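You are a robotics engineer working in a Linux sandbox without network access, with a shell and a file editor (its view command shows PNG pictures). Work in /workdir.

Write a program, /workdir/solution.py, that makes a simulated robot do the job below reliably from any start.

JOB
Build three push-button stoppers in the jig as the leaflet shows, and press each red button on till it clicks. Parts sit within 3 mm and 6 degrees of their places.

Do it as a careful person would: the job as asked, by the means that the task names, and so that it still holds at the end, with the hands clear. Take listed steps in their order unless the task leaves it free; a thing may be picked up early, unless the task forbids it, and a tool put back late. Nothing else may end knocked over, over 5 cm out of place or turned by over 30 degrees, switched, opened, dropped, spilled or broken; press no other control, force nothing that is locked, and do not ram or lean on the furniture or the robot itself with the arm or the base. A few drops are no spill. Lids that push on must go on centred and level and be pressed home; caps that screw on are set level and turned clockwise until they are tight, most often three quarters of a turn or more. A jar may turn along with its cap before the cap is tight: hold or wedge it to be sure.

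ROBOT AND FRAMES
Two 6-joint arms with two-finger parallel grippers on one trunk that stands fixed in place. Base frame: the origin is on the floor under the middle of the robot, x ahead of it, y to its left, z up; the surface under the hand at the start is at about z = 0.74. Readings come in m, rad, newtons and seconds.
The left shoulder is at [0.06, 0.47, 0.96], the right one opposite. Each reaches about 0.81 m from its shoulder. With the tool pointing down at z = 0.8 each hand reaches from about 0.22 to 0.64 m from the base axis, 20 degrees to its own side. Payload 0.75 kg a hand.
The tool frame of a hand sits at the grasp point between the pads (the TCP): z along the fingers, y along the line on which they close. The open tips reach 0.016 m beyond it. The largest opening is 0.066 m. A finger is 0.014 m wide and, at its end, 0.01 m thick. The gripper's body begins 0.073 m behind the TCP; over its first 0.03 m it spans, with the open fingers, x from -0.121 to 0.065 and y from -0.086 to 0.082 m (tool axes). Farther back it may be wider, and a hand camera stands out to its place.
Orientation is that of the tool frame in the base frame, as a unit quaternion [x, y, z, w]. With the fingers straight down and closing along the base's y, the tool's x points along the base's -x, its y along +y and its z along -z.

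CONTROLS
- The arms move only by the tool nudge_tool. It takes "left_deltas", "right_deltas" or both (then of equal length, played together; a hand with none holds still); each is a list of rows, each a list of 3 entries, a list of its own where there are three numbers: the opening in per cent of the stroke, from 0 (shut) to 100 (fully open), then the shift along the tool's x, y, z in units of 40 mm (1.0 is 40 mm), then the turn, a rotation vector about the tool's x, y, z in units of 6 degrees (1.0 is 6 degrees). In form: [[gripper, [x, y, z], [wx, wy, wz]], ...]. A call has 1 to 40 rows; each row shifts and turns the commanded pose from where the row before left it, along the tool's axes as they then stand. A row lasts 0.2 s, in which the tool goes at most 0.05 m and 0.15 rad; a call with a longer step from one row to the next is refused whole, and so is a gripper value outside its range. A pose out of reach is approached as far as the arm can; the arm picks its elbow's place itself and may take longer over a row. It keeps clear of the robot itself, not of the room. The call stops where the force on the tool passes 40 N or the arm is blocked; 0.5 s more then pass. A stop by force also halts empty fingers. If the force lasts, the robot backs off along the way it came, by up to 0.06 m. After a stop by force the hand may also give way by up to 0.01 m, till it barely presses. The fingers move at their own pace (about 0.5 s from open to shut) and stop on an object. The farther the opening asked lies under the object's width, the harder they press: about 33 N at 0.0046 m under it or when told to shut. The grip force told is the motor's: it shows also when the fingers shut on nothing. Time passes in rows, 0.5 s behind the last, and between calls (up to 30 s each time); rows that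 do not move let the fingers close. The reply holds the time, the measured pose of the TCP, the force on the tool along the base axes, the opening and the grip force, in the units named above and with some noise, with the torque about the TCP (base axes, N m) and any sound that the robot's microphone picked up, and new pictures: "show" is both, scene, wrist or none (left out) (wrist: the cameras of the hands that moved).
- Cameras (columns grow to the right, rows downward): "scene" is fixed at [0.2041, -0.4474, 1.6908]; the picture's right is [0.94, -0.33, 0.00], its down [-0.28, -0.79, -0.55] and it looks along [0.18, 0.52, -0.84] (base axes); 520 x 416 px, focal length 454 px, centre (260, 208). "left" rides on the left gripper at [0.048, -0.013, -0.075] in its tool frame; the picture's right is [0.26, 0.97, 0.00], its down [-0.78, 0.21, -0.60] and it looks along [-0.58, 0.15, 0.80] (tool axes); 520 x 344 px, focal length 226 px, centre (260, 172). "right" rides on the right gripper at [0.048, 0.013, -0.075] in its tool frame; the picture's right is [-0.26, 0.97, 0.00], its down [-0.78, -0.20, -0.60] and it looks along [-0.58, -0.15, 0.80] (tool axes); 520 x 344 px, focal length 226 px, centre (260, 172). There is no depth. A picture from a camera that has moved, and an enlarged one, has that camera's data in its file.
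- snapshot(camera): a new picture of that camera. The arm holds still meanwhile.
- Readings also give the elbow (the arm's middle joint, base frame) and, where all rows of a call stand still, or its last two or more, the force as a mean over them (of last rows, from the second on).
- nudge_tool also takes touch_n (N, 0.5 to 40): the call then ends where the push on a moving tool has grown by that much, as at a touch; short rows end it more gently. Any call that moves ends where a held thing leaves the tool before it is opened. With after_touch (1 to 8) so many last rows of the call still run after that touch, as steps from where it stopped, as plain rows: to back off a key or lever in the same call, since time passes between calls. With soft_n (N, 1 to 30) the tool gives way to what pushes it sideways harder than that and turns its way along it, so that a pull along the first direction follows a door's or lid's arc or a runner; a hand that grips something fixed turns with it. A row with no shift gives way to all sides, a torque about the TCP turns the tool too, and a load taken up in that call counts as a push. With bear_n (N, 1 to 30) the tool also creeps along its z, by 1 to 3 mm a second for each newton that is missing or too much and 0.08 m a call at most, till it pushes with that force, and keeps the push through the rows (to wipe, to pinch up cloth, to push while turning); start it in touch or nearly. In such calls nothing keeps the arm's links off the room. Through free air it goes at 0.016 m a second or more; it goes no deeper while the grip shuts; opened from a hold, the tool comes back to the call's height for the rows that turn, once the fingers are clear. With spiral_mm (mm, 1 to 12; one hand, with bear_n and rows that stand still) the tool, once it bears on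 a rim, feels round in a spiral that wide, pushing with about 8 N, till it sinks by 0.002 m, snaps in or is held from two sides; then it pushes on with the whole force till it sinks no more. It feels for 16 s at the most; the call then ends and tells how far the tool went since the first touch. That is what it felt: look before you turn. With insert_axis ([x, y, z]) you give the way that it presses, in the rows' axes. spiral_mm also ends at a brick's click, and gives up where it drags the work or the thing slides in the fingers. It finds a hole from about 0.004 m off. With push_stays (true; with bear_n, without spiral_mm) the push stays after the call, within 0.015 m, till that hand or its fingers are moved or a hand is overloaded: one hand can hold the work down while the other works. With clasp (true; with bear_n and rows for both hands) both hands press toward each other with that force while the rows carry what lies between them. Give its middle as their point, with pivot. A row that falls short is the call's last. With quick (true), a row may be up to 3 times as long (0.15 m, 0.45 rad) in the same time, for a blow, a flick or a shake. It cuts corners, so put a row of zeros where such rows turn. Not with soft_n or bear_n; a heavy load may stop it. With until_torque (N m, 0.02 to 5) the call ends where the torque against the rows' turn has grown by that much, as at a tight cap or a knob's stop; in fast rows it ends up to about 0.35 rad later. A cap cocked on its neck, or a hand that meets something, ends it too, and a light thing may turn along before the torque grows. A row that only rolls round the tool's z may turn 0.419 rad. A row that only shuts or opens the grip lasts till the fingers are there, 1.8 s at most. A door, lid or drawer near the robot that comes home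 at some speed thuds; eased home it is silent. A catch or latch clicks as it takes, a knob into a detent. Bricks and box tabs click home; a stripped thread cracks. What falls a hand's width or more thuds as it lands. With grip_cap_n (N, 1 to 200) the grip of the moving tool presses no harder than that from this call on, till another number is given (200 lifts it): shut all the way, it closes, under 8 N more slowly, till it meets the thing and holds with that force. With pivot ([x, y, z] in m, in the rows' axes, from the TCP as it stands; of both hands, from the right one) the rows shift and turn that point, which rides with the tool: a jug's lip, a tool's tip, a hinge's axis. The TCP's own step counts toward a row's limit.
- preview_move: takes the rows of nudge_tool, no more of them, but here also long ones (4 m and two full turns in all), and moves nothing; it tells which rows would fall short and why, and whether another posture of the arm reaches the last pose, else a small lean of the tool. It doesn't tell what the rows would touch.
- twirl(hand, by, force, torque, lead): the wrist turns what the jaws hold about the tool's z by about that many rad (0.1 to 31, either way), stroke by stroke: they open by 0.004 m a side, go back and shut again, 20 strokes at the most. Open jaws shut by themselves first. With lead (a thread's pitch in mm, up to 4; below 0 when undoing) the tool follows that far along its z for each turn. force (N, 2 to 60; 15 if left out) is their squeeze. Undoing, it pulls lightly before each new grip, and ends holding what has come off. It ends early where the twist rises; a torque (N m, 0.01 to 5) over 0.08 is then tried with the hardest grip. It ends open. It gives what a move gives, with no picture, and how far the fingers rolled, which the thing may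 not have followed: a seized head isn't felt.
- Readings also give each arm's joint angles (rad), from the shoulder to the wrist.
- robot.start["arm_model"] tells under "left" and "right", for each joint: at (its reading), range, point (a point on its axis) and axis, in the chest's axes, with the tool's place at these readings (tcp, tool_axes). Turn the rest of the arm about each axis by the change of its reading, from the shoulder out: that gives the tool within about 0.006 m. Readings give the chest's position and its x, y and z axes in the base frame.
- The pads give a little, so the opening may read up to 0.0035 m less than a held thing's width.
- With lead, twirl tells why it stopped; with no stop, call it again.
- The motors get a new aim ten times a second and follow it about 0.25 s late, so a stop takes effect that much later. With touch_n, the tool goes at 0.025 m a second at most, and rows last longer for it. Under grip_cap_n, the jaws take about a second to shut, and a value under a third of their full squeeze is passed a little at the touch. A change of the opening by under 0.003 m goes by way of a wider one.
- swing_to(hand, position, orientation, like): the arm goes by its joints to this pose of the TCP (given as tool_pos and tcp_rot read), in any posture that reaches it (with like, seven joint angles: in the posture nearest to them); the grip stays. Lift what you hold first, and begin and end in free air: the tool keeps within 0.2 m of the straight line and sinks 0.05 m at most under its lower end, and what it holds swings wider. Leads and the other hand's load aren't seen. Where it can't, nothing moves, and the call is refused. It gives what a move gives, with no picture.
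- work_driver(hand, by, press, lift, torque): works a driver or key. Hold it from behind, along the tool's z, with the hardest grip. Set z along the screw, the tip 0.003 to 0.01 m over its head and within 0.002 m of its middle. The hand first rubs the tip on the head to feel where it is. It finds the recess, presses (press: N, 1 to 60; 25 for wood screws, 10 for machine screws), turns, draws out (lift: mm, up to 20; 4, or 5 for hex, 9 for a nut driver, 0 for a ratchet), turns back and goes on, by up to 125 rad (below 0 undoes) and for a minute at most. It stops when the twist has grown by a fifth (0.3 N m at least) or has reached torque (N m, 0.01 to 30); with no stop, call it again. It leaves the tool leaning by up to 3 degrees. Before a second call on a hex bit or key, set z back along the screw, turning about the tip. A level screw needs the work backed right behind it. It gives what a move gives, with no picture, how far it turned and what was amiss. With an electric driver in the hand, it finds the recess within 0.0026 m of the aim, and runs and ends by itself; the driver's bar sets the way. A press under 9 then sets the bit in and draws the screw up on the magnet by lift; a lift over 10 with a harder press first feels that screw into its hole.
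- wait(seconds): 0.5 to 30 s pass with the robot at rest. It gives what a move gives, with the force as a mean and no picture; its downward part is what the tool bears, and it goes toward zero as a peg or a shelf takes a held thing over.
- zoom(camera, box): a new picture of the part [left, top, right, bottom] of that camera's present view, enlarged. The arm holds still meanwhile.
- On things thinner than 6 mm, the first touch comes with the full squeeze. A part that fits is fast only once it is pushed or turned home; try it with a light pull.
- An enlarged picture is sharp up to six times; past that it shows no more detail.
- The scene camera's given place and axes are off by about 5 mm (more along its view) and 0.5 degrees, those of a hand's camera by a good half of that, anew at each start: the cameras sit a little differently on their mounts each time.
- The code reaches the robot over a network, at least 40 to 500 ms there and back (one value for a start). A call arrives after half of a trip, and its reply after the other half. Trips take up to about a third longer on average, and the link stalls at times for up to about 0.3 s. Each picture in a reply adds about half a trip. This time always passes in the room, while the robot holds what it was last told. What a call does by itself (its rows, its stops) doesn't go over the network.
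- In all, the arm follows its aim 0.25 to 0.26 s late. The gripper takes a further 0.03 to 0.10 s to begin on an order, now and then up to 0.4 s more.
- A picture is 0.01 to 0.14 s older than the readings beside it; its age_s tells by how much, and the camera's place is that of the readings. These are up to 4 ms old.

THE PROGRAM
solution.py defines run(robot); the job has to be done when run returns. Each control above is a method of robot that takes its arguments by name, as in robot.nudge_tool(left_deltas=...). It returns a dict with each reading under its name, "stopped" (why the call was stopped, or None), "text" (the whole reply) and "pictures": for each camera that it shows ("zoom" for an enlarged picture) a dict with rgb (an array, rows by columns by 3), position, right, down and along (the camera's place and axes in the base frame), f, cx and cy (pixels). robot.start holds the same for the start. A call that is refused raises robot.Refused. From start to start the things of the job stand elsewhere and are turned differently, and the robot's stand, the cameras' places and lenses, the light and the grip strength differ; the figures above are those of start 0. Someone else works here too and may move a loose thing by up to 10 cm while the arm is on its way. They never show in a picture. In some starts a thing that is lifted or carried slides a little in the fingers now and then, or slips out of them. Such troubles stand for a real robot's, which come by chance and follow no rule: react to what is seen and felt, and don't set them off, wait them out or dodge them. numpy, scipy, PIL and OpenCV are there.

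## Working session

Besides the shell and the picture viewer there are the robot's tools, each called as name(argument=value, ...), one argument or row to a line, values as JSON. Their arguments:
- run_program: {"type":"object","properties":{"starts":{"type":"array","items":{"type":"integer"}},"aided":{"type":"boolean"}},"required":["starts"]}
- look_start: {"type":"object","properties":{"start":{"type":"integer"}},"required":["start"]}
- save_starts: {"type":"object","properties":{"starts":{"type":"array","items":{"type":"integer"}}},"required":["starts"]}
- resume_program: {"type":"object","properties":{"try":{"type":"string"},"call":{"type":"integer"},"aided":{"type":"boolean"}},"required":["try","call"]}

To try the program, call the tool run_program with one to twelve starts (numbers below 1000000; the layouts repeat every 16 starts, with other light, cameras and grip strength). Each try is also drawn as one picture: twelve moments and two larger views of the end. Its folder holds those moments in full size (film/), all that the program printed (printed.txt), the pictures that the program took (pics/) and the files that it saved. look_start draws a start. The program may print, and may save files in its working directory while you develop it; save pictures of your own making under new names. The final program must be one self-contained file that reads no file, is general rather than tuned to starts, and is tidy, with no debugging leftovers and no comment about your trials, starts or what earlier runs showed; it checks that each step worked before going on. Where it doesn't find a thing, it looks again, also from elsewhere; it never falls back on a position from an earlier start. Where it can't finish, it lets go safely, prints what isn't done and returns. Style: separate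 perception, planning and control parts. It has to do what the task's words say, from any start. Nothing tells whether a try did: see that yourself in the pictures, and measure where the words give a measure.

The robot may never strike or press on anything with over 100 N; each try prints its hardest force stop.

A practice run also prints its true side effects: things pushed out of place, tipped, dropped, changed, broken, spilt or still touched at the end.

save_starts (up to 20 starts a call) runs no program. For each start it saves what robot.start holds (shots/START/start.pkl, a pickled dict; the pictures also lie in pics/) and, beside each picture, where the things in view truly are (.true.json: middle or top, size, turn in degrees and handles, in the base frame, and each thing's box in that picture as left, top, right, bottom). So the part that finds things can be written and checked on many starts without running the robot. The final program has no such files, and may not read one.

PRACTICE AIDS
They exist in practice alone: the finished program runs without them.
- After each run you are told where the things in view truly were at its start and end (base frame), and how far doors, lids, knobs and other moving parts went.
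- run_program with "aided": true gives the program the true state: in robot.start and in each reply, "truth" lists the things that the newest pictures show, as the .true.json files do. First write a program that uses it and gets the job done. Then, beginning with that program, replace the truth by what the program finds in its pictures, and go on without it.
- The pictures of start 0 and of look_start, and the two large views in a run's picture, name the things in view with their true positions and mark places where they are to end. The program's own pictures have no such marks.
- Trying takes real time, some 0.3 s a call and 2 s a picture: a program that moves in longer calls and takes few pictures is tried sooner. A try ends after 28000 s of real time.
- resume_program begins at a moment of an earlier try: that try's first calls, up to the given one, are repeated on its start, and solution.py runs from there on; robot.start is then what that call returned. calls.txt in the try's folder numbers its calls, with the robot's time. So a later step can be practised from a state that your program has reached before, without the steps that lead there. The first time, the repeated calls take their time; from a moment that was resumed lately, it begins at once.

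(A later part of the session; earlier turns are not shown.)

```bash
cd /workdir && cat build.sh && wc -l src/*.py && cat src/00_head.py src/10_things.py src/20_robot.py
```

```text
#!/bin/bash
# ./build.sh final | ./build.sh [extra files]  (development build with logging)
cd /workdir
if [ "$1" = final ]; then cat src/[0-9]*.py > solution.py; else
{ cat src/[0-9]*.py "$@"; echo; echo "_SPIED_F='locate in_hand in_stack find_jig calibrate find_parts'.split(); _SPIED_M=[('Arm',n) for n in 'plunge lower move come_clear'.split()]+[('Assembly',n) for n in 'advance survey look_closely study_nests'.split()]+[('Handling',n) for n in 'carry_out pick grasp enter put put_back reseat settle inspect press'.split()]"; cat dev/shim.py; } > solution.py; fi
python3 -m py_compile solution.py && wc -l solution.py
   25 src/00_head.py
  111 src/10_things.py
  186 src/20_robot.py
  421 src/30_perception.py
  183 src/40_planning.py
  143 src/50_control.py
  168 src/55_handling.py
  159 src/60_job.py
 1396 total
"""Builds three push-button stoppers in the jig, in the leaflet's order.

The file has five parts: the things, the robot's geometry, perception, planning and control.
Lengths are in metres and angles in radians. Places are given in the jig frame: its origin
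lies on the table under the middle nest, y runs along the nests and z points up.
"""
from dataclasses import dataclass, field, replace
from itertools import combinations, permutations, product

import cv2
import numpy as np
from scipy.ndimage import maximum_filter
from scipy.optimize import least_squares
from scipy.spatial.transform import Rotation

MM = 0.001
DEG = np.pi / 180
UP = np.array([0.0, 0.0, 1.0])
SIDES = ("left", "right")


class Setback(Exception):
    """A step did not come out as planned; the caller may look again and retry."""


# ======================================================================================
# The things
# ======================================================================================

@dataclass(frozen=True)
class Shape:
    """A solid of revolution about z, in millimetres.

    rims: the sharp circles as (radius, height), the plainest first.
    walls: the upright walls whose flanks show, as (radius, bottom, top).
    rings: the matter that blocks the view, as (inner radius, outer radius, bottom, top).
    coiled: it is wound of wire, so that its rims only tell which way its edges run.
    """
    rims: tuple
    walls: tuple
    rings: tuple
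    coiled: bool = False

    @property
    def radius(self):
        return max(ring[1] for ring in self.rings) * MM

    @property
    def height(self):
        return max(ring[3] for ring in self.rings) * MM


NEST = Shape(rims=((34, 30.5), (27.4, 30.5), (25.5, 28.5), (34, 8)), walls=((34, 8, 30.5),),
             rings=((27.4, 34, 28.5, 30.5), (25.5, 34, 0, 28.5)))
NESTS = np.array([[0, -85, 0], [0, 0, 0], [0, 85, 0]]) * MM
PLATE = np.array([45, 140]) * MM            # half the jig plate's size
BENCH = np.array([[-143, -425], [320, 530]]) * MM       # the corners of this job's part of the table


def ramp(values, start, end):
    return np.clip((values - start) / (end - start), 0, 1)


def red(r, g, b):
    return ramp((r - g - abs(g - b)) / (r + 1), 0.05, 0.25)


def blue(r, g, b):
    return ramp((b - r) / (b + 1), 0.15, 0.35) * ramp((b - g) / (b + 1), -0.1, 0.05)


def black(r, g, b):
    return ramp(np.maximum(r, g), 85, 45)


def grey(r, g, b):
    return ramp(np.ptp([r, g, b], axis=0) / (np.max([r, g, b], axis=0) + 30), 0.4, 0.25)


def white(r, g, b):
    return grey(r, g, b) * ramp(g, 70, 110)


@dataclass(frozen=True, eq=False)
class Kind:
    """One of a stopper's five parts."""
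    name: str
    shape: Shape
    colour: callable                        # how well a pixel suits the part, from 0 to 1
    face: tuple                             # the ring that shows this colour: two radii and a height, in mm
    width: float                            # across, where it is gripped
    grip: float                             # the height of the fingers' lowest corner over its foot
    entry: float                            # the height of its foot where it meets the nest or the stem,
    release: float                          # to which it is lowered,
    seat: float                             # and where it belongs


VALVE = Kind("valve", Shape(rims=((20.5, 3), (4, 3), (2.8, 50.7), (4, 49.5)), walls=((4, 3, 49.5),),
                            rings=((0, 20.5, 0, 3), (0, 4, 3, 49.5), (0, 2.8, 49.5, 50.7))),
             white, (5, 18, 3), *np.array([8, 24, 16, 13, 13.6]) * MM)
SEAL = Kind("seal", Shape(rims=((22.5, 3), (22.5, 0), (8.5, 3), (8.5, 11.2), (4.5, 11.2)), walls=((8.5, 3, 11.2),),
                          rings=((4.5, 22.5, 0, 3), (4.5, 8.5, 3, 11.2))),
            blue, (10, 20, 3), *np.array([17, 4.3, 64.3, 26, 18.4]) * MM)
BODY = Kind("body", Shape(rims=((29, 38.3), (27.5, 39.8), (20.5, 39.8), (29, 27.3), (24.6, 0)),
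                          walls=((29, 27.3, 38.3), (24.6, 0, 27.3)),
                          rings=((20.5, 29, 27.3, 38.3), (20.5, 27.5, 38.3, 39.8), (20.5, 24.6, 0, 27.3),
                                 (4.5, 20.5, 0, 13))),
            black, (8, 19, 38.3), *np.array([58, 22, 57, 22, 21.2]) * MM)
SPRING = Kind("spring", Shape(rims=tuple(product((7.3, 6.5), np.linspace(0.8, 20.4, 9))), walls=((7.5, 1, 20),),
                              rings=((6.5, 7.3, 0, 21),), coiled=True),
              grey, (0, 7, 11), *np.array([16, 12, 64.3, 53.5, 35]) * MM)
BUTTON = Kind("button", Shape(rims=((16.5, 10.5), (15, 12), (16.5, 0)), walls=((16.5, 0, 10.5),),
                              rings=((0, 16.5, 0, 10.5), (0, 15, 10.5, 12))),
              red, (0, 15, 10.5), *np.array([33, 4.8, 62, 53, 58]) * MM)
KINDS = (VALVE, SEAL, BODY, SPRING, BUTTON)             # in the leaflet's order


@dataclass(eq=False)
class Part:
    """A loose part on the table."""
    kind: Kind
    place: np.ndarray


@dataclass(eq=False)
class Stack:
    """A nest, the line that its parts go on, and the parts that are in it."""
    nest: np.ndarray
    place: np.ndarray
    kinds: list = field(default_factory=list)

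    @property
    def height(self):
        return max([NEST.height] + [kind.seat + kind.shape.height for kind in self.kinds])


# ======================================================================================
# The robot's geometry
# ======================================================================================

JOINTS = [0, 1, 3, 4, 5, 6]                 # the readings that belong to the six driven joints
WAIST, SHOULDER, ELBOW, FOREARM, PITCH, ROLL = range(6)
FINGERTIP = np.array([0, 0, 16]) * MM       # between the fingers' ends, in the tool frame
FULL_OPENING = 66 * MM
TABLE_GUESS = 0.74
BASE_CORNER = np.array([0.185, 0.835])      # the upper front edge of the slab that carries the arms: x, z


def turn(vector):
    return Rotation.from_rotvec(vector).as_matrix()


def turn_between(start, end):
    """The rotation vector, in the outer frame, that takes one set of axes to another."""
    return Rotation.from_matrix(end @ start.T).as_rotvec()


def unit(vectors):
    return vectors / (np.linalg.norm(vectors, axis=-1, keepdims=True) + 1e-12)


@dataclass(frozen=True)
class Pose:
    place: np.ndarray
    axes: np.ndarray = field(default_factory=lambda: np.eye(3))

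    def __matmul__(self, inner):
        return Pose(self.out(inner.place), self.axes @ inner.axes)

    def out(self, points):
        """Points of this frame, in the outer frame."""
        return points @ self.axes.T + self.place

    def into(self, points):
        """Points of the outer frame, in this frame."""
        return (points - self.place) @ self.axes

    def inverse(self):
        return Pose(-self.place @ self.axes, self.axes.T)

    def moved(self, shift, twist=(0, 0, 0)):
        return Pose(self.place + shift, turn(twist) @ self.axes)


# A finger's cross-sections in millimetres, tip first: z, its two ends along x, its two faces along y.
FINGER = ((15.5, -0.7, 9.1, 0, 1.4), (-4.5, -4.7, 13.1, 0, 10), (-62, -17, 24, 5, 38))


def finger_corners(opening):
    """For each finger the corners of its cross-sections, in the tool frame."""
    return np.array([[(x, side * (opening / MM / 2 + y), z) for z, far, near, inner, outer in FINGER
                      for x, y in ((near, outer), (near, inner), (far, inner), (far, outer))]
                     for side in (-1, 1)]) * MM


class Chain:
    """One arm's links as the robot itself reckons them, in the base frame."""

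    def __init__(self, start, side):
        model = start["arm_model"][side]
        chest = np.array(start["chest position"])
        self.side = side
        self.rest = np.array(model["at"])[JOINTS]
        self.points = np.array(model["point"])[JOINTS] + chest
        self.lines = unit(np.array(model["axis"])[JOINTS])
        self.tool = Pose(np.array(model["tcp"]) + chest,
                         Rotation.from_matrix(np.array(model["tool_axes"]).T).as_matrix())

    def unfold(self, q):
        """The tool's pose, and a point on and the direction of each joint's axis."""
        link, points, lines = Pose(np.zeros(3)), [], []
        for point, spin in zip(self.points, turn(self.lines * (q - self.rest)[:, None])):
            points.append(link.out(point))
            lines.append(link.axes @ self.lines[len(lines)])
            link = link @ Pose(point - spin @ point, spin)
        return link @ self.tool, np.array(points), np.array(lines)

    def forward(self, q):
        return self.unfold(q)[0]

    def jacobian(self, q):
        """How the tool shifts (three rows) and turns (three rows) with each joint."""
        tool, points, lines = self.unfold(q)
        return np.vstack([np.cross(lines, tool.place - points).T, lines.T])

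    def wrist(self, pose):
        """The way from the shoulder to the wrist for a pose of the tool."""
        return pose.out(self.tool.into(self.points[PITCH])) - self.points[SHOULDER]

    def inverse(self, pose):
        """The joint angles, elbow up and wrist bent down, for a pose or the nearest one in reach."""
        upper = self.points[ELBOW] - self.points[SHOULDER]
        fore = self.points[PITCH] - self.points[ELBOW]
        a, b, wrist = np.linalg.norm(upper), np.linalg.norm(fore), self.wrist(pose)
        span = np.clip(np.linalg.norm(wrist), 0.15, a + b - 2 * MM)
        pose = pose.moved(span * unit(wrist) - wrist)

        def dip(vector):
            return np.arctan2(-vector[2], np.cross(self.lines[SHOULDER], UP) @ vector)

        heading = np.cross(self.lines[SHOULDER], UP)
        q = self.rest.copy()
        q[WAIST] += (np.arctan2(wrist[1], wrist[0]) - np.arctan2(heading[1], heading[0])) * self.lines[WAIST][2]
        q[SHOULDER] += (np.arcsin(-unit(wrist)[2]) - dip(upper)
                        - np.arccos((a * a + span * span - b * b) / (2 * a * span)))
        q[ELBOW] += np.arccos((span * span - a * a - b * b) / (2 * a * b)) - (dip(fore) - dip(upper))
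        q[FOREARM:] = 0
        _, points, lines = self.unfold(q)
        forearm, finger = unit(points[PITCH] - points[ELBOW]), pose.axes[:, 2]
        across = np.cross(forearm, finger)
        q[FOREARM] = np.arctan2(np.cross(lines[PITCH], across) @ lines[FOREARM], lines[PITCH] @ across)
        q[PITCH] = np.arccos(np.clip(forearm @ finger, -1, 1))
        tool, _, lines = self.unfold(q)
        q[ROLL] = turn_between(tool.axes, pose.axes) @ lines[ROLL]
        for _ in range(3):
            tool = self.forward(q)
            miss = np.r_[pose.place - tool.place, turn_between(tool.axes, pose.axes)]
            q += np.linalg.lstsq(self.jacobian(q), miss, rcond=1e-3)[0]
        return q

    def read(self, reply):
        """The joint angles of a reply, sharpened by the more finely told place of the tool."""
        q = np.array(reply[self.side + "_joint angles"])[JOINTS]
        miss = np.array(reply[self.side + "_tool_pos"]) - self.forward(q).place
        rows = self.jacobian(q)[:3]
        return q + rows.T @ np.linalg.solve(rows @ rows.T + 0.03 * np.eye(3), miss)


@dataclass(frozen=True)
class Calibration:
    """Where a hand and its camera truly are, in the jig frame, for given joint readings."""
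    chain: Chain
    mount: Pose                             # the camera in the tool frame, as told
    values: np.ndarray                      # laid out like DOUBT

    #                 base shift       base turn         joint offsets
    DOUBT = np.array([0.3, 0.3, 0.02, 0.004, 0.004, 0.5, 0.008, 0.008, 0.05, 0.05, 0.05,
                      # camera shift        camera turn          focal length
                      0.002, 0.002, 0.005, 0.005, 0.005, 0.005, 0.01])

    @classmethod
    def as_told(cls, start, side):
        chain, picture = Chain(start, side), start["pictures"][side]
        axes = Rotation.from_matrix(np.array([picture[k] for k in ("right", "down", "along")]).T).as_matrix()
        mount = chain.forward(chain.read(start)).inverse() @ Pose(np.array(picture["position"]), axes)
        return cls(chain, mount, np.zeros(len(cls.DOUBT)))

    @property
    def base(self):
        return Pose(self.values[:3] - TABLE_GUESS * UP, turn(self.values[3:6]))

    @property
    def offsets(self):
        return np.r_[0, self.values[6:11]]

    @property
    def eye(self):
        """The camera in the tool frame."""
        return self.mount @ Pose(self.values[11:14], turn(self.values[14:17]))

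    @property
    def lens(self):
        return 1 + self.values[17]

    @property
    def shoulder(self):
        return self.base.out(self.chain.points[SHOULDER])

    def about(self, jig):
        """This calibration with its frame moved to where the jig was found."""
        base = jig.inverse() @ self.base
        return replace(self, values=np.r_[base.place + TABLE_GUESS * UP, turn_between(np.eye(3), base.axes),
                                          self.values[6:]])

    def tool(self, q):
        return self.base @ self.chain.forward(q + self.offsets)

    def joints(self, pose):
        """The readings at which the tool truly has this pose."""
        return self.chain.inverse(self.base.inverse() @ pose) - self.offsets
```

```bash
cd /workdir && cat src/50_control.py src/55_handling.py
```

```text
# ======================================================================================
# Control
# ======================================================================================

GRIP_FORCE = 28                             # newtons
SLACK = np.array([1, 5, 5, 10, 10, 10]) / 1000          # joints nearer than this to their goal get a lesser push


def percent(opening):
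    return float(min(100, 100 * opening / FULL_OPENING))


class Arm:
    """Drives one arm to true poses in the jig frame, making up for its soft joints."""

    def __init__(self, robot, side):
        self.robot, self.side = robot, side
        self.calibration = Calibration.as_told(robot.start, side)
        self.chain = self.calibration.chain
        self.grip, self.clicked = 100.0, False
        self.listen(robot.start)
        self.aim = self.q                   # the commanded joint angles

    def listen(self, reply):
        self.q, self.opening = self.chain.read(reply), reply[self.side + "_grip_width"]
        self.clicked |= "snap" in (reply.get("heard") or "")
        if reply.get("stopped"):
            self.aim = self.q
            raise Setback(f"the {self.side} arm {reply['stopped']}")

    def order(self, control, **arguments):
        try:
            self.listen(control(**arguments))
        except self.robot.Refused as refusal:
            raise Setback(f"the {self.side} arm refused a move: {refusal}") from None

    def holds(self, kind):
        return self.grip == 0 and -5 * MM < self.opening - kind.width < 1.5 * MM

    @property
    def pose(self):
        return self.calibration.tool(self.q)

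    def above(self, pose):
        return self.pose.place[2] - pose.place[2]

    def sag(self, q):
        """How far each joint hangs from its command under the arm's weight."""
        tool, points, lines = self.chain.unfold(q)
        levers = -np.cross(lines, points[PITCH] + 0.1 * tool.axes[:, 2] - points)[:, 2]
        return np.array([0, 0.0415, 0.034, 0.05, 0.055, 0]) * levers

    def friction(self, q):
        """How far each joint stays behind a command that drags it."""
        return np.array([0.005, 0.58 * abs(self.sag(q)[SHOULDER]), 0.0075, 0.002, 0.002, 0.004])

    def play(self, poses, **options):
        """Sends the commanded pose through these poses, one row each."""
        poses, rows = [self.chain.forward(self.aim)] + poses, []
        for before, after in zip(poses, poses[1:]):
            step = before.inverse() @ after
            rows.append([self.grip, (step.place / (40 * MM)).tolist(),
                         (turn_between(np.eye(3), step.axes) / (6 * DEG)).tolist()])
        for first in range(0, len(rows), 40):
            self.order(self.robot.nudge_tool, **{self.side + "_deltas": rows[first:first + 40]}, **options)

    def send(self, aim, rows=None):
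        """Moves the command to these joint angles, the tool in a straight line, easing in and out."""
        start, end = self.chain.forward(self.aim), self.chain.forward(aim)
        rows = rows or 2 + int(max(np.linalg.norm(end.place - start.place) / (25 * MM),
                                   np.abs(aim - self.aim)[[WAIST, FOREARM, PITCH, ROLL]].sum() / 0.08))
        shares = (1 - np.cos(np.linspace(0, np.pi, rows + 1)[1:])) / 2
        self.play([Pose(start.place + share * (end.place - start.place),
                        self.chain.forward(self.aim + share * (aim - self.aim)).axes) for share in shares])
        self.aim = aim

    def anchor(self):
        """Sets the command outright: rows only add to it, and the robot may have reset it."""
        pose = self.chain.forward(self.aim)
        self.order(self.robot.swing_to, hand=self.side, position=pose.place.tolist(),
                   orientation=Rotation.from_matrix(pose.axes).as_quat().tolist(),
                   like=np.insert(self.aim, 2, 0).tolist())

    def command(self, pose, goal):
        """The joint command that brings the tool to a pose while friction drags against its way to a goal."""
        q, way = self.calibration.joints(pose), self.calibration.joints(goal) - self.q
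        return q - self.sag(q) + self.friction(q) * np.clip(way / SLACK, -1, 1)

    def move(self, pose, rows=None):
        self.send(self.command(pose, pose), rows)

    def plunge(self, pose):
        """Lines up over a pose and goes down to it in one stroke, which runs truer than small steps."""
        self.send(self.command(pose.moved(self.above(pose) * UP), pose), rows=2)
        self.move(pose, rows=4 + int(self.above(pose) / (20 * MM)))

    def lower(self, pose, stride=16 * MM):
        """Goes on down to a pose by strides, and no farther than one stride into anything it meets."""
        drop = self.above(pose)
        for left in np.linspace(drop, 0, 1 + max(0, int(np.ceil((drop - 2 * MM) / stride))))[1:]:
            self.move(pose.moved(left * UP), rows=3)
            if self.above(pose) > left + 4 * MM:
                return

    def withdraw(self, height):
        """Draws the hand back along its fingers until their tips are at least this high."""
        if self.pose.out(FINGERTIP)[2] < height:
            self.move(backed_off(self.pose, height))

    def come_clear(self):
        """Lets go of whatever is between the fingers, where it stands, and lifts the hand clear."""
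        if self.grip == 0:
            self.open(self.opening + 8 * MM)
        self.withdraw(CARRY_HEIGHT)
        self.open(FULL_OPENING)
        self.anchor()

    def open(self, opening):
        self.grip = percent(opening)
        self.play([self.chain.forward(self.aim)] * 3)

    def shut(self):
        """Shuts the fingers, with the push against friction taken off so that the hand does not creep on."""
        self.grip, aim = 0.0, self.q - self.sag(self.q)
        self.play([self.chain.forward(aim)] * 7, grip_cap_n=GRIP_FORCE)
        self.aim = aim

    def shoot(self, point=None, radius=None):
        """The camera's whole picture, or an enlarged one of what lies within a radius of a point."""
        if point is None:
            reply = self.robot.snapshot(camera=self.side)
        else:
            whole = self.robot.start["pictures"][self.side]
            size, local = np.array(whole["rgb"].shape[1::-1]), (self.pose @ self.calibration.eye).into(point)
            half = size / 2 * min(1, 2 * radius * whole["f"] / local[2] / size[1])
            centre = np.clip(whole["f"] * local[:2] / local[2] + size / 2, half, size - half)
            reply = self.robot.zoom(camera=self.side, box=np.r_[centre - half, centre + half].round().tolist())
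        return Shot(next(iter(reply["pictures"].values())), self.q, self.opening)

    def view(self, point=None, radius=None):
        return View(self.shoot(point, radius), self.calibration)


STROKE = 26 * MM                            # shorter strokes are thrown off by the joints' friction

# Where to try next when a part lands on the edge of its hole or on the stem's tip.
PECKS = [np.zeros(3)] * 2 + [turn(angle * DEG * UP) @ [radius * MM, 0, 0]
                             for radius, angles in ((1.8, (0, 180, 90, 270)), (3.3, (30, 210, 150, 330, 90, 270)))
                             for angle in angles]


class Handling:
    """Carries out one transfer, and checks each of its steps."""

    def __init__(self, arm, way):
        self.arm, self.way, self.kind = arm, way, way.part.kind
        self.held = None                    # the part's pose in the tool frame

    def carry_out(self):
        """Tells whether the part was found to be home. If it has not arrived at all, that is a setback."""
        self.arm.clicked = False
        taken = self.pick()
        try:
            self.arm.move(taken.moved(CARRY_HEIGHT * UP), rows=7)
            self.put()
        except Setback:
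            if self.arm.holds(self.kind):
                self.put_back()
                raise
            if not self.way.stack:
                raise
        self.arm.withdraw(CARRY_HEIGHT)
        return not self.way.stack or self.settle()

    # ---- taking up ---------------------------------------------------------------

    def pick(self):
        """Finds the part anew from close by and grips it. Gives the pose of the hand."""
        arm, kind, part = self.arm, self.kind, self.way.part
        arm.grip = percent(approach_opening(kind))
        arm.move(backed_off(self.way.pick, CARRY_HEIGHT))
        arm.anchor()
        place = locate(arm.view(part.place + kind.shape.height / 2 * UP, 55 * MM), kind, part.place)
        if place is None:
            raise Setback(f"a {kind.name} is not where it was")
        pose = self.way.pick.moved(place - part.place)
        self.grasp(pose, place)
        return pose

    def grasp(self, pose, foot):
        """Comes down to a pose around the part, which stands at foot, and grips it."""
        arm, kind = self.arm, self.kind
        arm.grip = percent(approach_opening(kind))
        arm.move(pose.moved(max(kind.shape.height + 6 * MM - kind.grip, STROKE) * UP))
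        arm.plunge(pose)
        if arm.above(pose) > 4 * MM:
            raise Setback(f"the fingers landed on something beside a {kind.name}")
        arm.shut()
        self.held = Pose(arm.pose.into(foot) * [1, 0, 1], turn([0, np.arctan2(*arm.pose.axes[2, ::2]), 0]))
        self.check_hold((MM, 0.7 * MM))

    def check_hold(self, doubt=(0.5 * MM, 2 * MM)):
        """Makes sure that the part is in the fingers, and sees where: it may have slid."""
        arm, shape = self.arm, self.kind.shape
        if not arm.holds(self.kind):
            raise Setback(f"there is no {self.kind.name} in the fingers")
        view = arm.view((arm.pose @ self.held).out(shape.height / 2 * UP),
                        max(shape.radius, shape.height / 2) + 14 * MM)
        fit = in_hand(view, self.kind, self.held, doubt)
        if fit.support > 0.45:
            self.held = fit.pose

    def check_upright(self):
        if self.way.stack and (self.way.put @ self.held).axes[2, 2] < np.cos(8 * DEG):
            raise Setback(f"a {self.kind.name} has turned in the fingers")

    # ---- setting down ------------------------------------------------------------

    def over(self, place, height):
        """The pose of the hand that has the part's foot over a place at this height."""
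        axes = self.way.put.axes
        return Pose(np.r_[place[:2], height] - axes @ self.held.place, axes)

    def lowest(self):
        """The height for letting go: as planned, unless the fingers would then be much lower than planned."""
        return max(self.way.spot[2], self.way.put.out(self.held.place)[2] - 3 * MM)

    def entered(self):
        """Whether the part is past the point where it could have missed its place."""
        mark = max(self.kind.entry - 4.5 * MM, self.kind.seat + 4.5 * MM) if self.way.stack else 12 * MM
        return self.arm.clicked or self.arm.pose.out(self.held.place)[2] < mark

    def enter(self):
        """Brings the part down until it goes in, trying around its place. Tells where it went in."""
        depth = self.kind.entry - 9 * MM if self.way.stack else 0
        for place in self.way.spot + PECKS:
            self.arm.move(self.over(place, CARRY_HEIGHT + 4 * MM))
            self.arm.anchor()
            self.check_hold()
            self.check_upright()
            self.arm.plunge(self.over(place, max(depth, self.lowest())))
            self.check_hold()
            if self.entered():
                self.check_upright()
                return place
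        raise Setback(f"a {self.kind.name} does not go into its place")

    def put(self):
        place = self.way.spot if self.entered() else self.enter()
        if not self.arm.clicked:
            self.arm.lower(self.over(place, self.lowest()))
        self.arm.open(self.kind.width + (8 if self.kind is BODY else 5) * MM)

    def put_back(self):
        """Sets the part down where it came from."""
        self.arm.move(self.over(self.arm.pose.out(self.held.place), CARRY_HEIGHT + 4 * MM))
        self.way = replace(self.way, put=self.way.pick, spot=self.way.part.place, stack=None)
        self.put()

    # ---- seeing it home ----------------------------------------------------------

    def settle(self):
        """Presses a button on, or takes hold of a part anew, until it is home. Tells whether it is."""
        kind, stack = self.kind, self.way.stack
        for tries_left in (2, 1, 0):
            pose = self.inspect()
            if kind is BUTTON and not self.arm.clicked:
                self.press()
                pose = self.inspect()
            if kind is VALVE:
                stack.place = (stack.nest + pose.out(VALVE.shape.height * UP) * [1, 1, 0]) / 2
            if self.arm.clicked if kind is BUTTON else seated(kind, pose, stack):
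                return True
            if tries_left:
                self.reseat(pose.place)
        return False

    def reseat(self, foot):
        try:
            self.grasp(self.way.put.moved(foot - self.way.spot), foot)
            self.put()
        except Setback as setback:
            print(f"Could not set a {self.kind.name} right, as {setback}.")
        self.arm.come_clear()

    def inspect(self):
        """The pose of the part in its stack, seen from a second side if need be."""
        arm, stack = self.arm, self.way.stack
        arm.grip = percent(FULL_OPENING)
        for pose in (within_reach(arm.calibration, backed_off(self.way.put, 115 * MM)),
                     lookout(arm.calibration, stack.nest + 30 * MM * UP, 125 * MM, 60 * DEG, 0)):
            arm.move(pose)
            arm.anchor()
            found = in_stack(arm.view(stack.nest + 40 * MM * UP, 45 * MM), self.kind, stack)
            if found:
                return found
        raise Setback(f"no {self.kind.name} has arrived in the nest")

    def press(self):
        """Presses the button with the shut fingers' lowest corner, harder each time, until it clicks."""
        arm, axes = self.arm, self.way.put.axes
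        corner = FINGERTIP + [PAD_MIDDLE + PAD_HALF * np.clip(-axes[2, 0] / 0.1, -1, 1), 0, 0]
        top = Pose(self.way.stack.place + (BUTTON.seat + BUTTON.shape.height) * UP - axes @ corner, axes)
        arm.shut()
        arm.move(top.moved(STROKE * UP))
        for depth in np.array([5, 11, 19, 28]) * MM:
            if not arm.clicked:
                arm.move(top.moved(-depth * UP), rows=4)
        arm.move(top.moved(STROKE * UP))
```

```bash
cd /workdir && cat src/60_job.py src/40_planning.py
```

```text
SETBACKS = 12                               # after so many the job is given up


class Assembly:
    """The job: learns where things are, then fills the three nests part by part."""

    def __init__(self, robot):
        self.arms = {side: Arm(robot, side) for side in SIDES}
        self.stacks = [Stack(nest, nest) for nest in NESTS]
        self.parts, self.doubts, self.busy, self.sweeps = [], [], None, 0

    # ---- getting about -----------------------------------------------------------

    def take_arm(self, side):
        """The arm of this side, with the other one out of its way."""
        if self.busy not in (None, self.arms[side]):
            self.busy.move(parking(self.busy.calibration))
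        self.busy = self.arms[side]
        return self.busy

    def nearer_side(self, place):
        return min(SIDES, key=lambda side: np.linalg.norm(self.arms[side].calibration.shoulder - place))

    # ---- learning where things are -----------------------------------------------

    def calibrate(self, side):
        """Finds the jig with this arm's camera, and from its nests how the arm truly stands."""
        arm, outward = self.take_arm(side), 1 if side == "left" else -1
        told = arm.calibration
        for x, y in ((0.39, 0.12), (0.39, 0.24), (0.33, 0), (0.45, 0.12), (0.27, 0.12), (0.51, 0.2)):
            arm.calibration = told
            arm.move(within_reach(told, Pose(np.array([x, outward * y, 0.22]),
                                             hand_axes(-outward * 75 * DEG, -15 * DEG))))
            fingers = replace(arm.shoot(arm.pose.out(FINGERTIP), 34 * MM), opening=FULL_OPENING)
            sightings = sight_fingers(fingers, told)
            if not sightings:
                continue
            arm.calibration, shot = calibrate(told, sightings), arm.shoot()
            score, jig = find_jig(View(shot, arm.calibration))
            if score > 1:
                arm.calibration = arm.calibration.about(jig)
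                if self.study_nests(arm, sightings + sight_nests(shot, arm.calibration, 8 * MM)):
                    return
        raise Setback("the jig was not found")

    def study_nests(self, arm, sightings):
        """Refines a calibration by close views from several sides. Tells whether all nests bore it out."""
        arm.calibration, shots = calibrate(arm.calibration, sightings), []
        near = 1 if arm.side == "left" else -1
        for y, height, yaw, tilt in ((0.03, 0.15, -45, -10), (0.08, 0.1, 30, 0), (0.08, 0.09, -70, 5),
                                     (0, 0.1, 0, 20), (0.04, 0.1, 80, 0), (0, 0.14, -40, 10)):
            arm.move(lookout(arm.calibration, np.array([0, near * y, 0]), height, -near * yaw * DEG, tilt * DEG))
            shots.append(arm.shoot())
            sightings += sight_nests(shots[-1], arm.calibration, 14 * MM)
            arm.calibration = calibrate(arm.calibration, sightings)
        sightings = [sighting for sighting in sightings if sighting.q is None]
        sightings += sum((sight_nests(shot, arm.calibration, 3 * MM) for shot in shots), [])
        arm.calibration = calibrate(arm.calibration, sightings)
        borne_out = [sighting.point for sighting in sightings if np.linalg.norm(sighting.miss(arm.calibration)) < 4]
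        return all(sum(np.allclose(point, nest) for point in borne_out) >= 2 for nest in NESTS)

    def sweep(self):
        """Views that cover the whole bench, each time from other directions."""
        views, swing = [], (0, 50, -50, 25, -25)[self.sweeps % 5] * DEG
        self.sweeps += 1
        places = [np.array([x, y, 0]) for row, y in enumerate(np.linspace(-0.36, 0.42, 7))
                  for x in (-0.06, 0.16)[::(-1) ** row]]
        for side in sorted(SIDES, key=lambda side: self.arms[side] is not self.busy):
            arm = self.take_arm(side)
            for place in places:
                if self.nearer_side(place) == side:
                    yaw = heading(arm.calibration, place) + swing
                    arm.move(within_reach(arm.calibration, Pose(place + 0.21 * UP, hand_axes(yaw, -18 * DEG))))
                    views.append(arm.view())
        return views

    def look_closely(self, kind, place):
        arm = self.take_arm(self.nearer_side(place))
        tilt = 24 * DEG * ramp(np.linalg.norm((arm.calibration.shoulder - place)[:2]), 0.55, 0.65)
        arm.move(lookout(arm.calibration, place, 100 * MM, 0, tilt))
        return locate(arm.view(place + kind.shape.height / 2 * UP, 55 * MM), kind, place)

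    def survey(self):
        """Lists the loose parts. Doubtful ones get a close look, and missing ones another sweep."""
        views = []
        for _ in range(2):
            views += self.sweep()
            self.parts = []
            for score, kind, place in find_parts(views, *BENCH):
                crowded = any(np.linalg.norm(part.place - place) < part.kind.shape.radius + kind.shape.radius
                              for part in self.parts)
                if self.unfound(kind) and not crowded and score > 0.15:
                    place = place if score > 0.45 else self.look_closely(kind, place)
                    if place is not None:
                        self.parts.append(Part(kind, place))
            if not any(self.unfound(kind) for kind in KINDS):
                return

    def unfound(self, kind):
        return sum(kind not in stack.kinds for stack in self.stacks) - sum(part.kind is kind for part in self.parts)

    # ---- the job -----------------------------------------------------------------

    def advance(self, kind):
        """Takes one part of this kind to its stack, or to where the other arm can reach it."""
        calibrations = {side: arm.calibration for side, arm in self.arms.items()}
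        way = Planner(calibrations, self.parts, self.stacks).next_transfer(kind)
        confirmed = Handling(self.take_arm(way.side), way).carry_out()
        if not way.stack:
            way.part.place = way.spot
            return
        self.parts.remove(way.part)
        way.stack.kinds.append(kind)
        if not confirmed:
            self.doubts.append(f"a {kind.name} is in its nest, but was not found to be home")

    def build(self):
        for arm in self.arms.values():
            arm.anchor()
            arm.move(parking(arm.calibration))
        for side in SIDES:
            self.calibrate(side)
        setbacks, surveyed = 0, False
        for kind in KINDS:
            while not all(kind in stack.kinds for stack in self.stacks):
                try:
                    if not surveyed:
                        self.survey()
                        surveyed = True
                    self.advance(kind)
                except Setback as setback:
                    setbacks, surveyed = setbacks + 1, False
                    if setbacks > SETBACKS:
                        raise
                    print(f"Looking again, as {setback}.")
                    self.busy.come_clear()

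    def retire(self):
        """Leaves the hands empty and clear of the work."""
        if self.busy:
            self.busy.come_clear()
            self.busy.move(parking(self.busy.calibration))

    def undone(self):
        missing = [(kind.name, sum(kind not in stack.kinds for stack in self.stacks)) for kind in KINDS]
        return [f"{count} of the 3 stoppers have no {name}" for name, count in missing if count] + self.doubts


def run(robot):
    assembly = Assembly(robot)
    for stage in (assembly.build, assembly.retire):
        try:
            stage()
        except Setback as setback:
            print(f"Stopped, as {setback}.")
    undone = assembly.undone()
    print("Not done: " + "; ".join(undone) + "." if undone else "All three stoppers are built and clicked.")


# ======================================================================================
# Planning
# ======================================================================================

TILTS = np.array([0, 5, -5, 10, -10, 15, -15, 20, 24, 28, 32, 36, 42, 48]) * DEG
YAWS = np.arange(-90, 91, 15) * DEG
PAD_MIDDLE, PAD_HALF, PAD_THICK = 2 * MM, 7 * MM, 10 * MM
CARRY_HEIGHT = 82 * MM                      # clears the finished stoppers
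SPARE_OPENING = 16 * MM
RELAY_COST = 8


def hand_axes(yaw, tilt):
    """Fingers down, closing across the heading yaw, and leaning toward it by tilt."""
    return turn(yaw * UP) @ turn([0, -tilt, 0]) @ np.diag([-1.0, 1.0, -1.0])


def heading(calibration, place):
    offset = place - calibration.shoulder
    return np.arctan2(offset[1], offset[0])


def grasp_pose(kind, foot, yaw, tilt):
    """The pose of a hand that grips an upright part standing at foot."""
    axes, lean = hand_axes(yaw, tilt), np.sin(tilt)
    crossing = FINGERTIP + [PAD_MIDDLE + 6 * MM * lean, 0, 0]       # where the part's axis leaves the pads
    rise = (PAD_HALF - 6 * MM * abs(lean)) * abs(lean)              # of that point over their lowest corner
    return Pose(foot + (kind.grip + rise) * UP - axes @ crossing, axes)


def backed_off(pose, height):
    """The pose drawn back along the fingers until their tips are at this height."""
    fingers = pose.axes[:, 2]
    return pose.moved(fingers * (height - pose.out(FINGERTIP)[2]) / fingers[2])


def approach_opening(kind):
    return min(kind.width + SPARE_OPENING, FULL_OPENING)


def hand_hull(opening):
    """Points on the outside of the fingers and on the underside of the gripper's body."""
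    ends = [[(x, side * (opening / 2 + y), z) for x in np.linspace(far, near, 4) for y in (0, thick / 2, thick)
             for side in (-1, 1)]
            for z, far, near, thick in np.array([(16, -7, 11, 10), (-4, -7, 13, 11), (-62, -17, 24, 38)]) * MM]
    body = [(x, y, -73) for x, y in product(np.linspace(-121, 65, 12), np.linspace(-86, 86, 11))
            if abs(x) < 40 or abs(y) < 40]
    return np.vstack([*np.linspace(ends[0], ends[1], 3), *np.linspace(ends[1], ends[2], 6), np.array(body) * MM])


def strain(calibration, pose):
    """How awkward a pose is for the arm: 0 at ease, infinite out of reach."""
    if not 0.2 < np.linalg.norm(calibration.chain.wrist(calibration.base.inverse() @ pose)) < 0.602:
        return np.inf
    q = calibration.joints(pose)
    if q[SHOULDER] > 1.18 or q[PITCH] < 0.3 or abs(q[FOREARM]) > 1.2 or abs(q[ROLL]) > 2.6:
        return np.inf
    return 1.5 * ramp(q[ELBOW], 0.8, 0.42) ** 2 + ramp(q[PITCH], 0.5, 0.3) ** 2 + q[FOREARM] ** 2


def within_reach(calibration, pose):
    """The pose, drawn toward a comfortable distance from the shoulder as far as is needed."""
    outward = (pose.place - calibration.shoulder) * [1, 1, 0]
    for share in np.linspace(0, 1, 20):
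        drawn = pose.moved(share * (0.35 * unit(outward) - outward))
        if strain(calibration, drawn) < 1:
            return drawn
    raise Setback("a pose is out of reach")


def lookout(calibration, place, height, yaw, tilt):
    """A pose in reach from which the camera sees a place ahead of the fingertips; yaw is from its heading."""
    pose = Pose(place, hand_axes(heading(calibration, place) + yaw, tilt))
    return within_reach(calibration, backed_off(pose, height))


def parking(calibration):
    """High up and to the side, out of the other arm's way."""
    outward = np.sign(calibration.chain.points[SHOULDER][1]) * 10 * DEG
    place = calibration.shoulder + turn(outward * UP) @ [0.24, 0, 0.03]
    return Pose(place, hand_axes(outward, -20 * DEG))


@dataclass(frozen=True)
class Transfer:
    """One arm takes a part to a stack, or without one to a spot where the other arm can take over."""
    cost: float
    side: str
    part: Part
    pick: Pose
    put: Pose
    spot: np.ndarray
    stack: Stack = None


class Planner:
    """Chooses the next transfer for the table as it now stands."""

    def __init__(self, calibrations, parts, stacks):
        self.calibrations, self.parts, self.stacks = calibrations, parts, stacks
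        self.known = {}

    def room(self, side, points, beside):
        """How far points stay from the robot's own base and from every thing but the one they are beside."""
        things = np.array([(*part.place[:2], part.kind.shape.radius, part.kind.shape.height)
                           for part in self.parts if part is not beside]
                          + [(*stack.nest[:2], NEST.radius, stack.height)
                             for stack in self.stacks if stack is not beside])
        across = np.linalg.norm(points[:, None, :2] - things[:, :2], axis=2) - things[:, 2]
        plate = np.max(np.c_[np.abs(points[:, :2]) - PLATE, points[:, 2] - 8 * MM], axis=1)
        slab = np.max(self.calibrations[side].base.into(points)[:, ::2] - BASE_CORNER, axis=1)
        return min(np.maximum(across, points[:, None, 2] - things[:, 3]).min(), plate.min(), slab.min())

    def grasp(self, side, kind, foot, tilt, beside):
        """The cost and the pose of the best way to hold a part at foot with this tilt."""
        key = side, tuple(foot), tilt, id(beside)
            calibration, hull, options = self.calibrations[side], hand_hull(approach_opening(kind)), []
            for yaw in YAWS:
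                pose = grasp_pose(kind, foot, heading(calibration, foot) + yaw, tilt)
                room = self.room(side, pose.out(hull), beside)
                if room > 0:
                    options.append(((tilt / 0.35) ** 2 + 0.3 * yaw ** 2 + 6 * ramp(room, 12 * MM, 0) ** 2, pose))
            best = np.inf, None
            for cost, pose in sorted(options, key=lambda option: option[0]):
                if cost < best[0]:
                    cost += strain(calibration, pose)
                if cost < best[0]:
                    cost += strain(calibration, pose.moved((CARRY_HEIGHT - foot[2]) * UP))
                best = min(best, (cost, pose), key=lambda option: option[0])
            self.known[key] = best

    def transfer(self, side, part, spot, stack=None):
        """The cheapest way for this arm to take a part to a spot; the part keeps its tilt in the hand."""
        best = Transfer(np.inf, side, part, None, None, spot, stack)
        for tilt in TILTS:
            if 2 * (tilt / 0.35) ** 2 < best.cost:
                put_cost, put = self.grasp(side, part.kind, spot, tilt, stack or part)
                pick_cost, pick = self.grasp(side, part.kind, part.place, tilt, part)
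                if pick_cost + put_cost < best.cost:
                    best = replace(best, cost=pick_cost + put_cost, pick=pick, put=put)
        return best

    def direct(self, part, stack):
        spot = stack.place + part.kind.release * UP
        return min((self.transfer(side, part, spot, stack) for side in SIDES), key=lambda way: way.cost)

    def free_spots(self, part):
        """Spots with room for a part and the fingers, those easiest for both arms first."""
        shoulders = np.array([calibration.shoulder for calibration in self.calibrations.values()])
        spots = [np.array([x, y, 0]) for x, y in product(np.arange(-0.1, 0.2, 0.015), np.arange(-0.3, 0.3, 0.015))]
        spots = [spot for spot in spots if self.room(SIDES[0], spot[None], part) > part.kind.shape.radius + 12 * MM]
        return sorted(spots, key=lambda spot: np.linalg.norm(shoulders - spot, axis=1).max())

    def relay(self, part, stack):
        """The first half of a way by both arms."""
        ways = []
        for spot, (first, second) in product(self.free_spots(part)[:36:3], (SIDES, SIDES[::-1])):
            way = self.transfer(first, part, spot)
            if way.cost < np.inf:
                onward = self.transfer(second, Part(part.kind, spot), stack.place + part.kind.release * UP, stack)
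                ways.append(replace(way, cost=way.cost + onward.cost))
        return min(ways, key=lambda way: way.cost, default=None)

    def next_transfer(self, kind):
        parts = [part for part in self.parts if part.kind is kind]
        stacks = [stack for stack in self.stacks if kind not in stack.kinds]
        if not parts:
            raise Setback(f"no loose {kind.name} was found")
        count = min(len(parts), len(stacks))
        plan = min(([self.direct(part, stack) for part, stack in zip(some, order)]
                    for some in combinations(parts, count) for order in permutations(stacks, count)),
                   key=lambda ways: sum(min(way.cost, RELAY_COST) for way in ways))
        way = min(plan, key=lambda way: way.cost)
        if way.cost > RELAY_COST:
            relay = self.relay(way.part, way.stack)
            way = relay if relay and relay.cost + RELAY_COST / 2 < way.cost else way
        if way.cost == np.inf:
            raise Setback(f"no arm can get at a {kind.name}")
        return way
```

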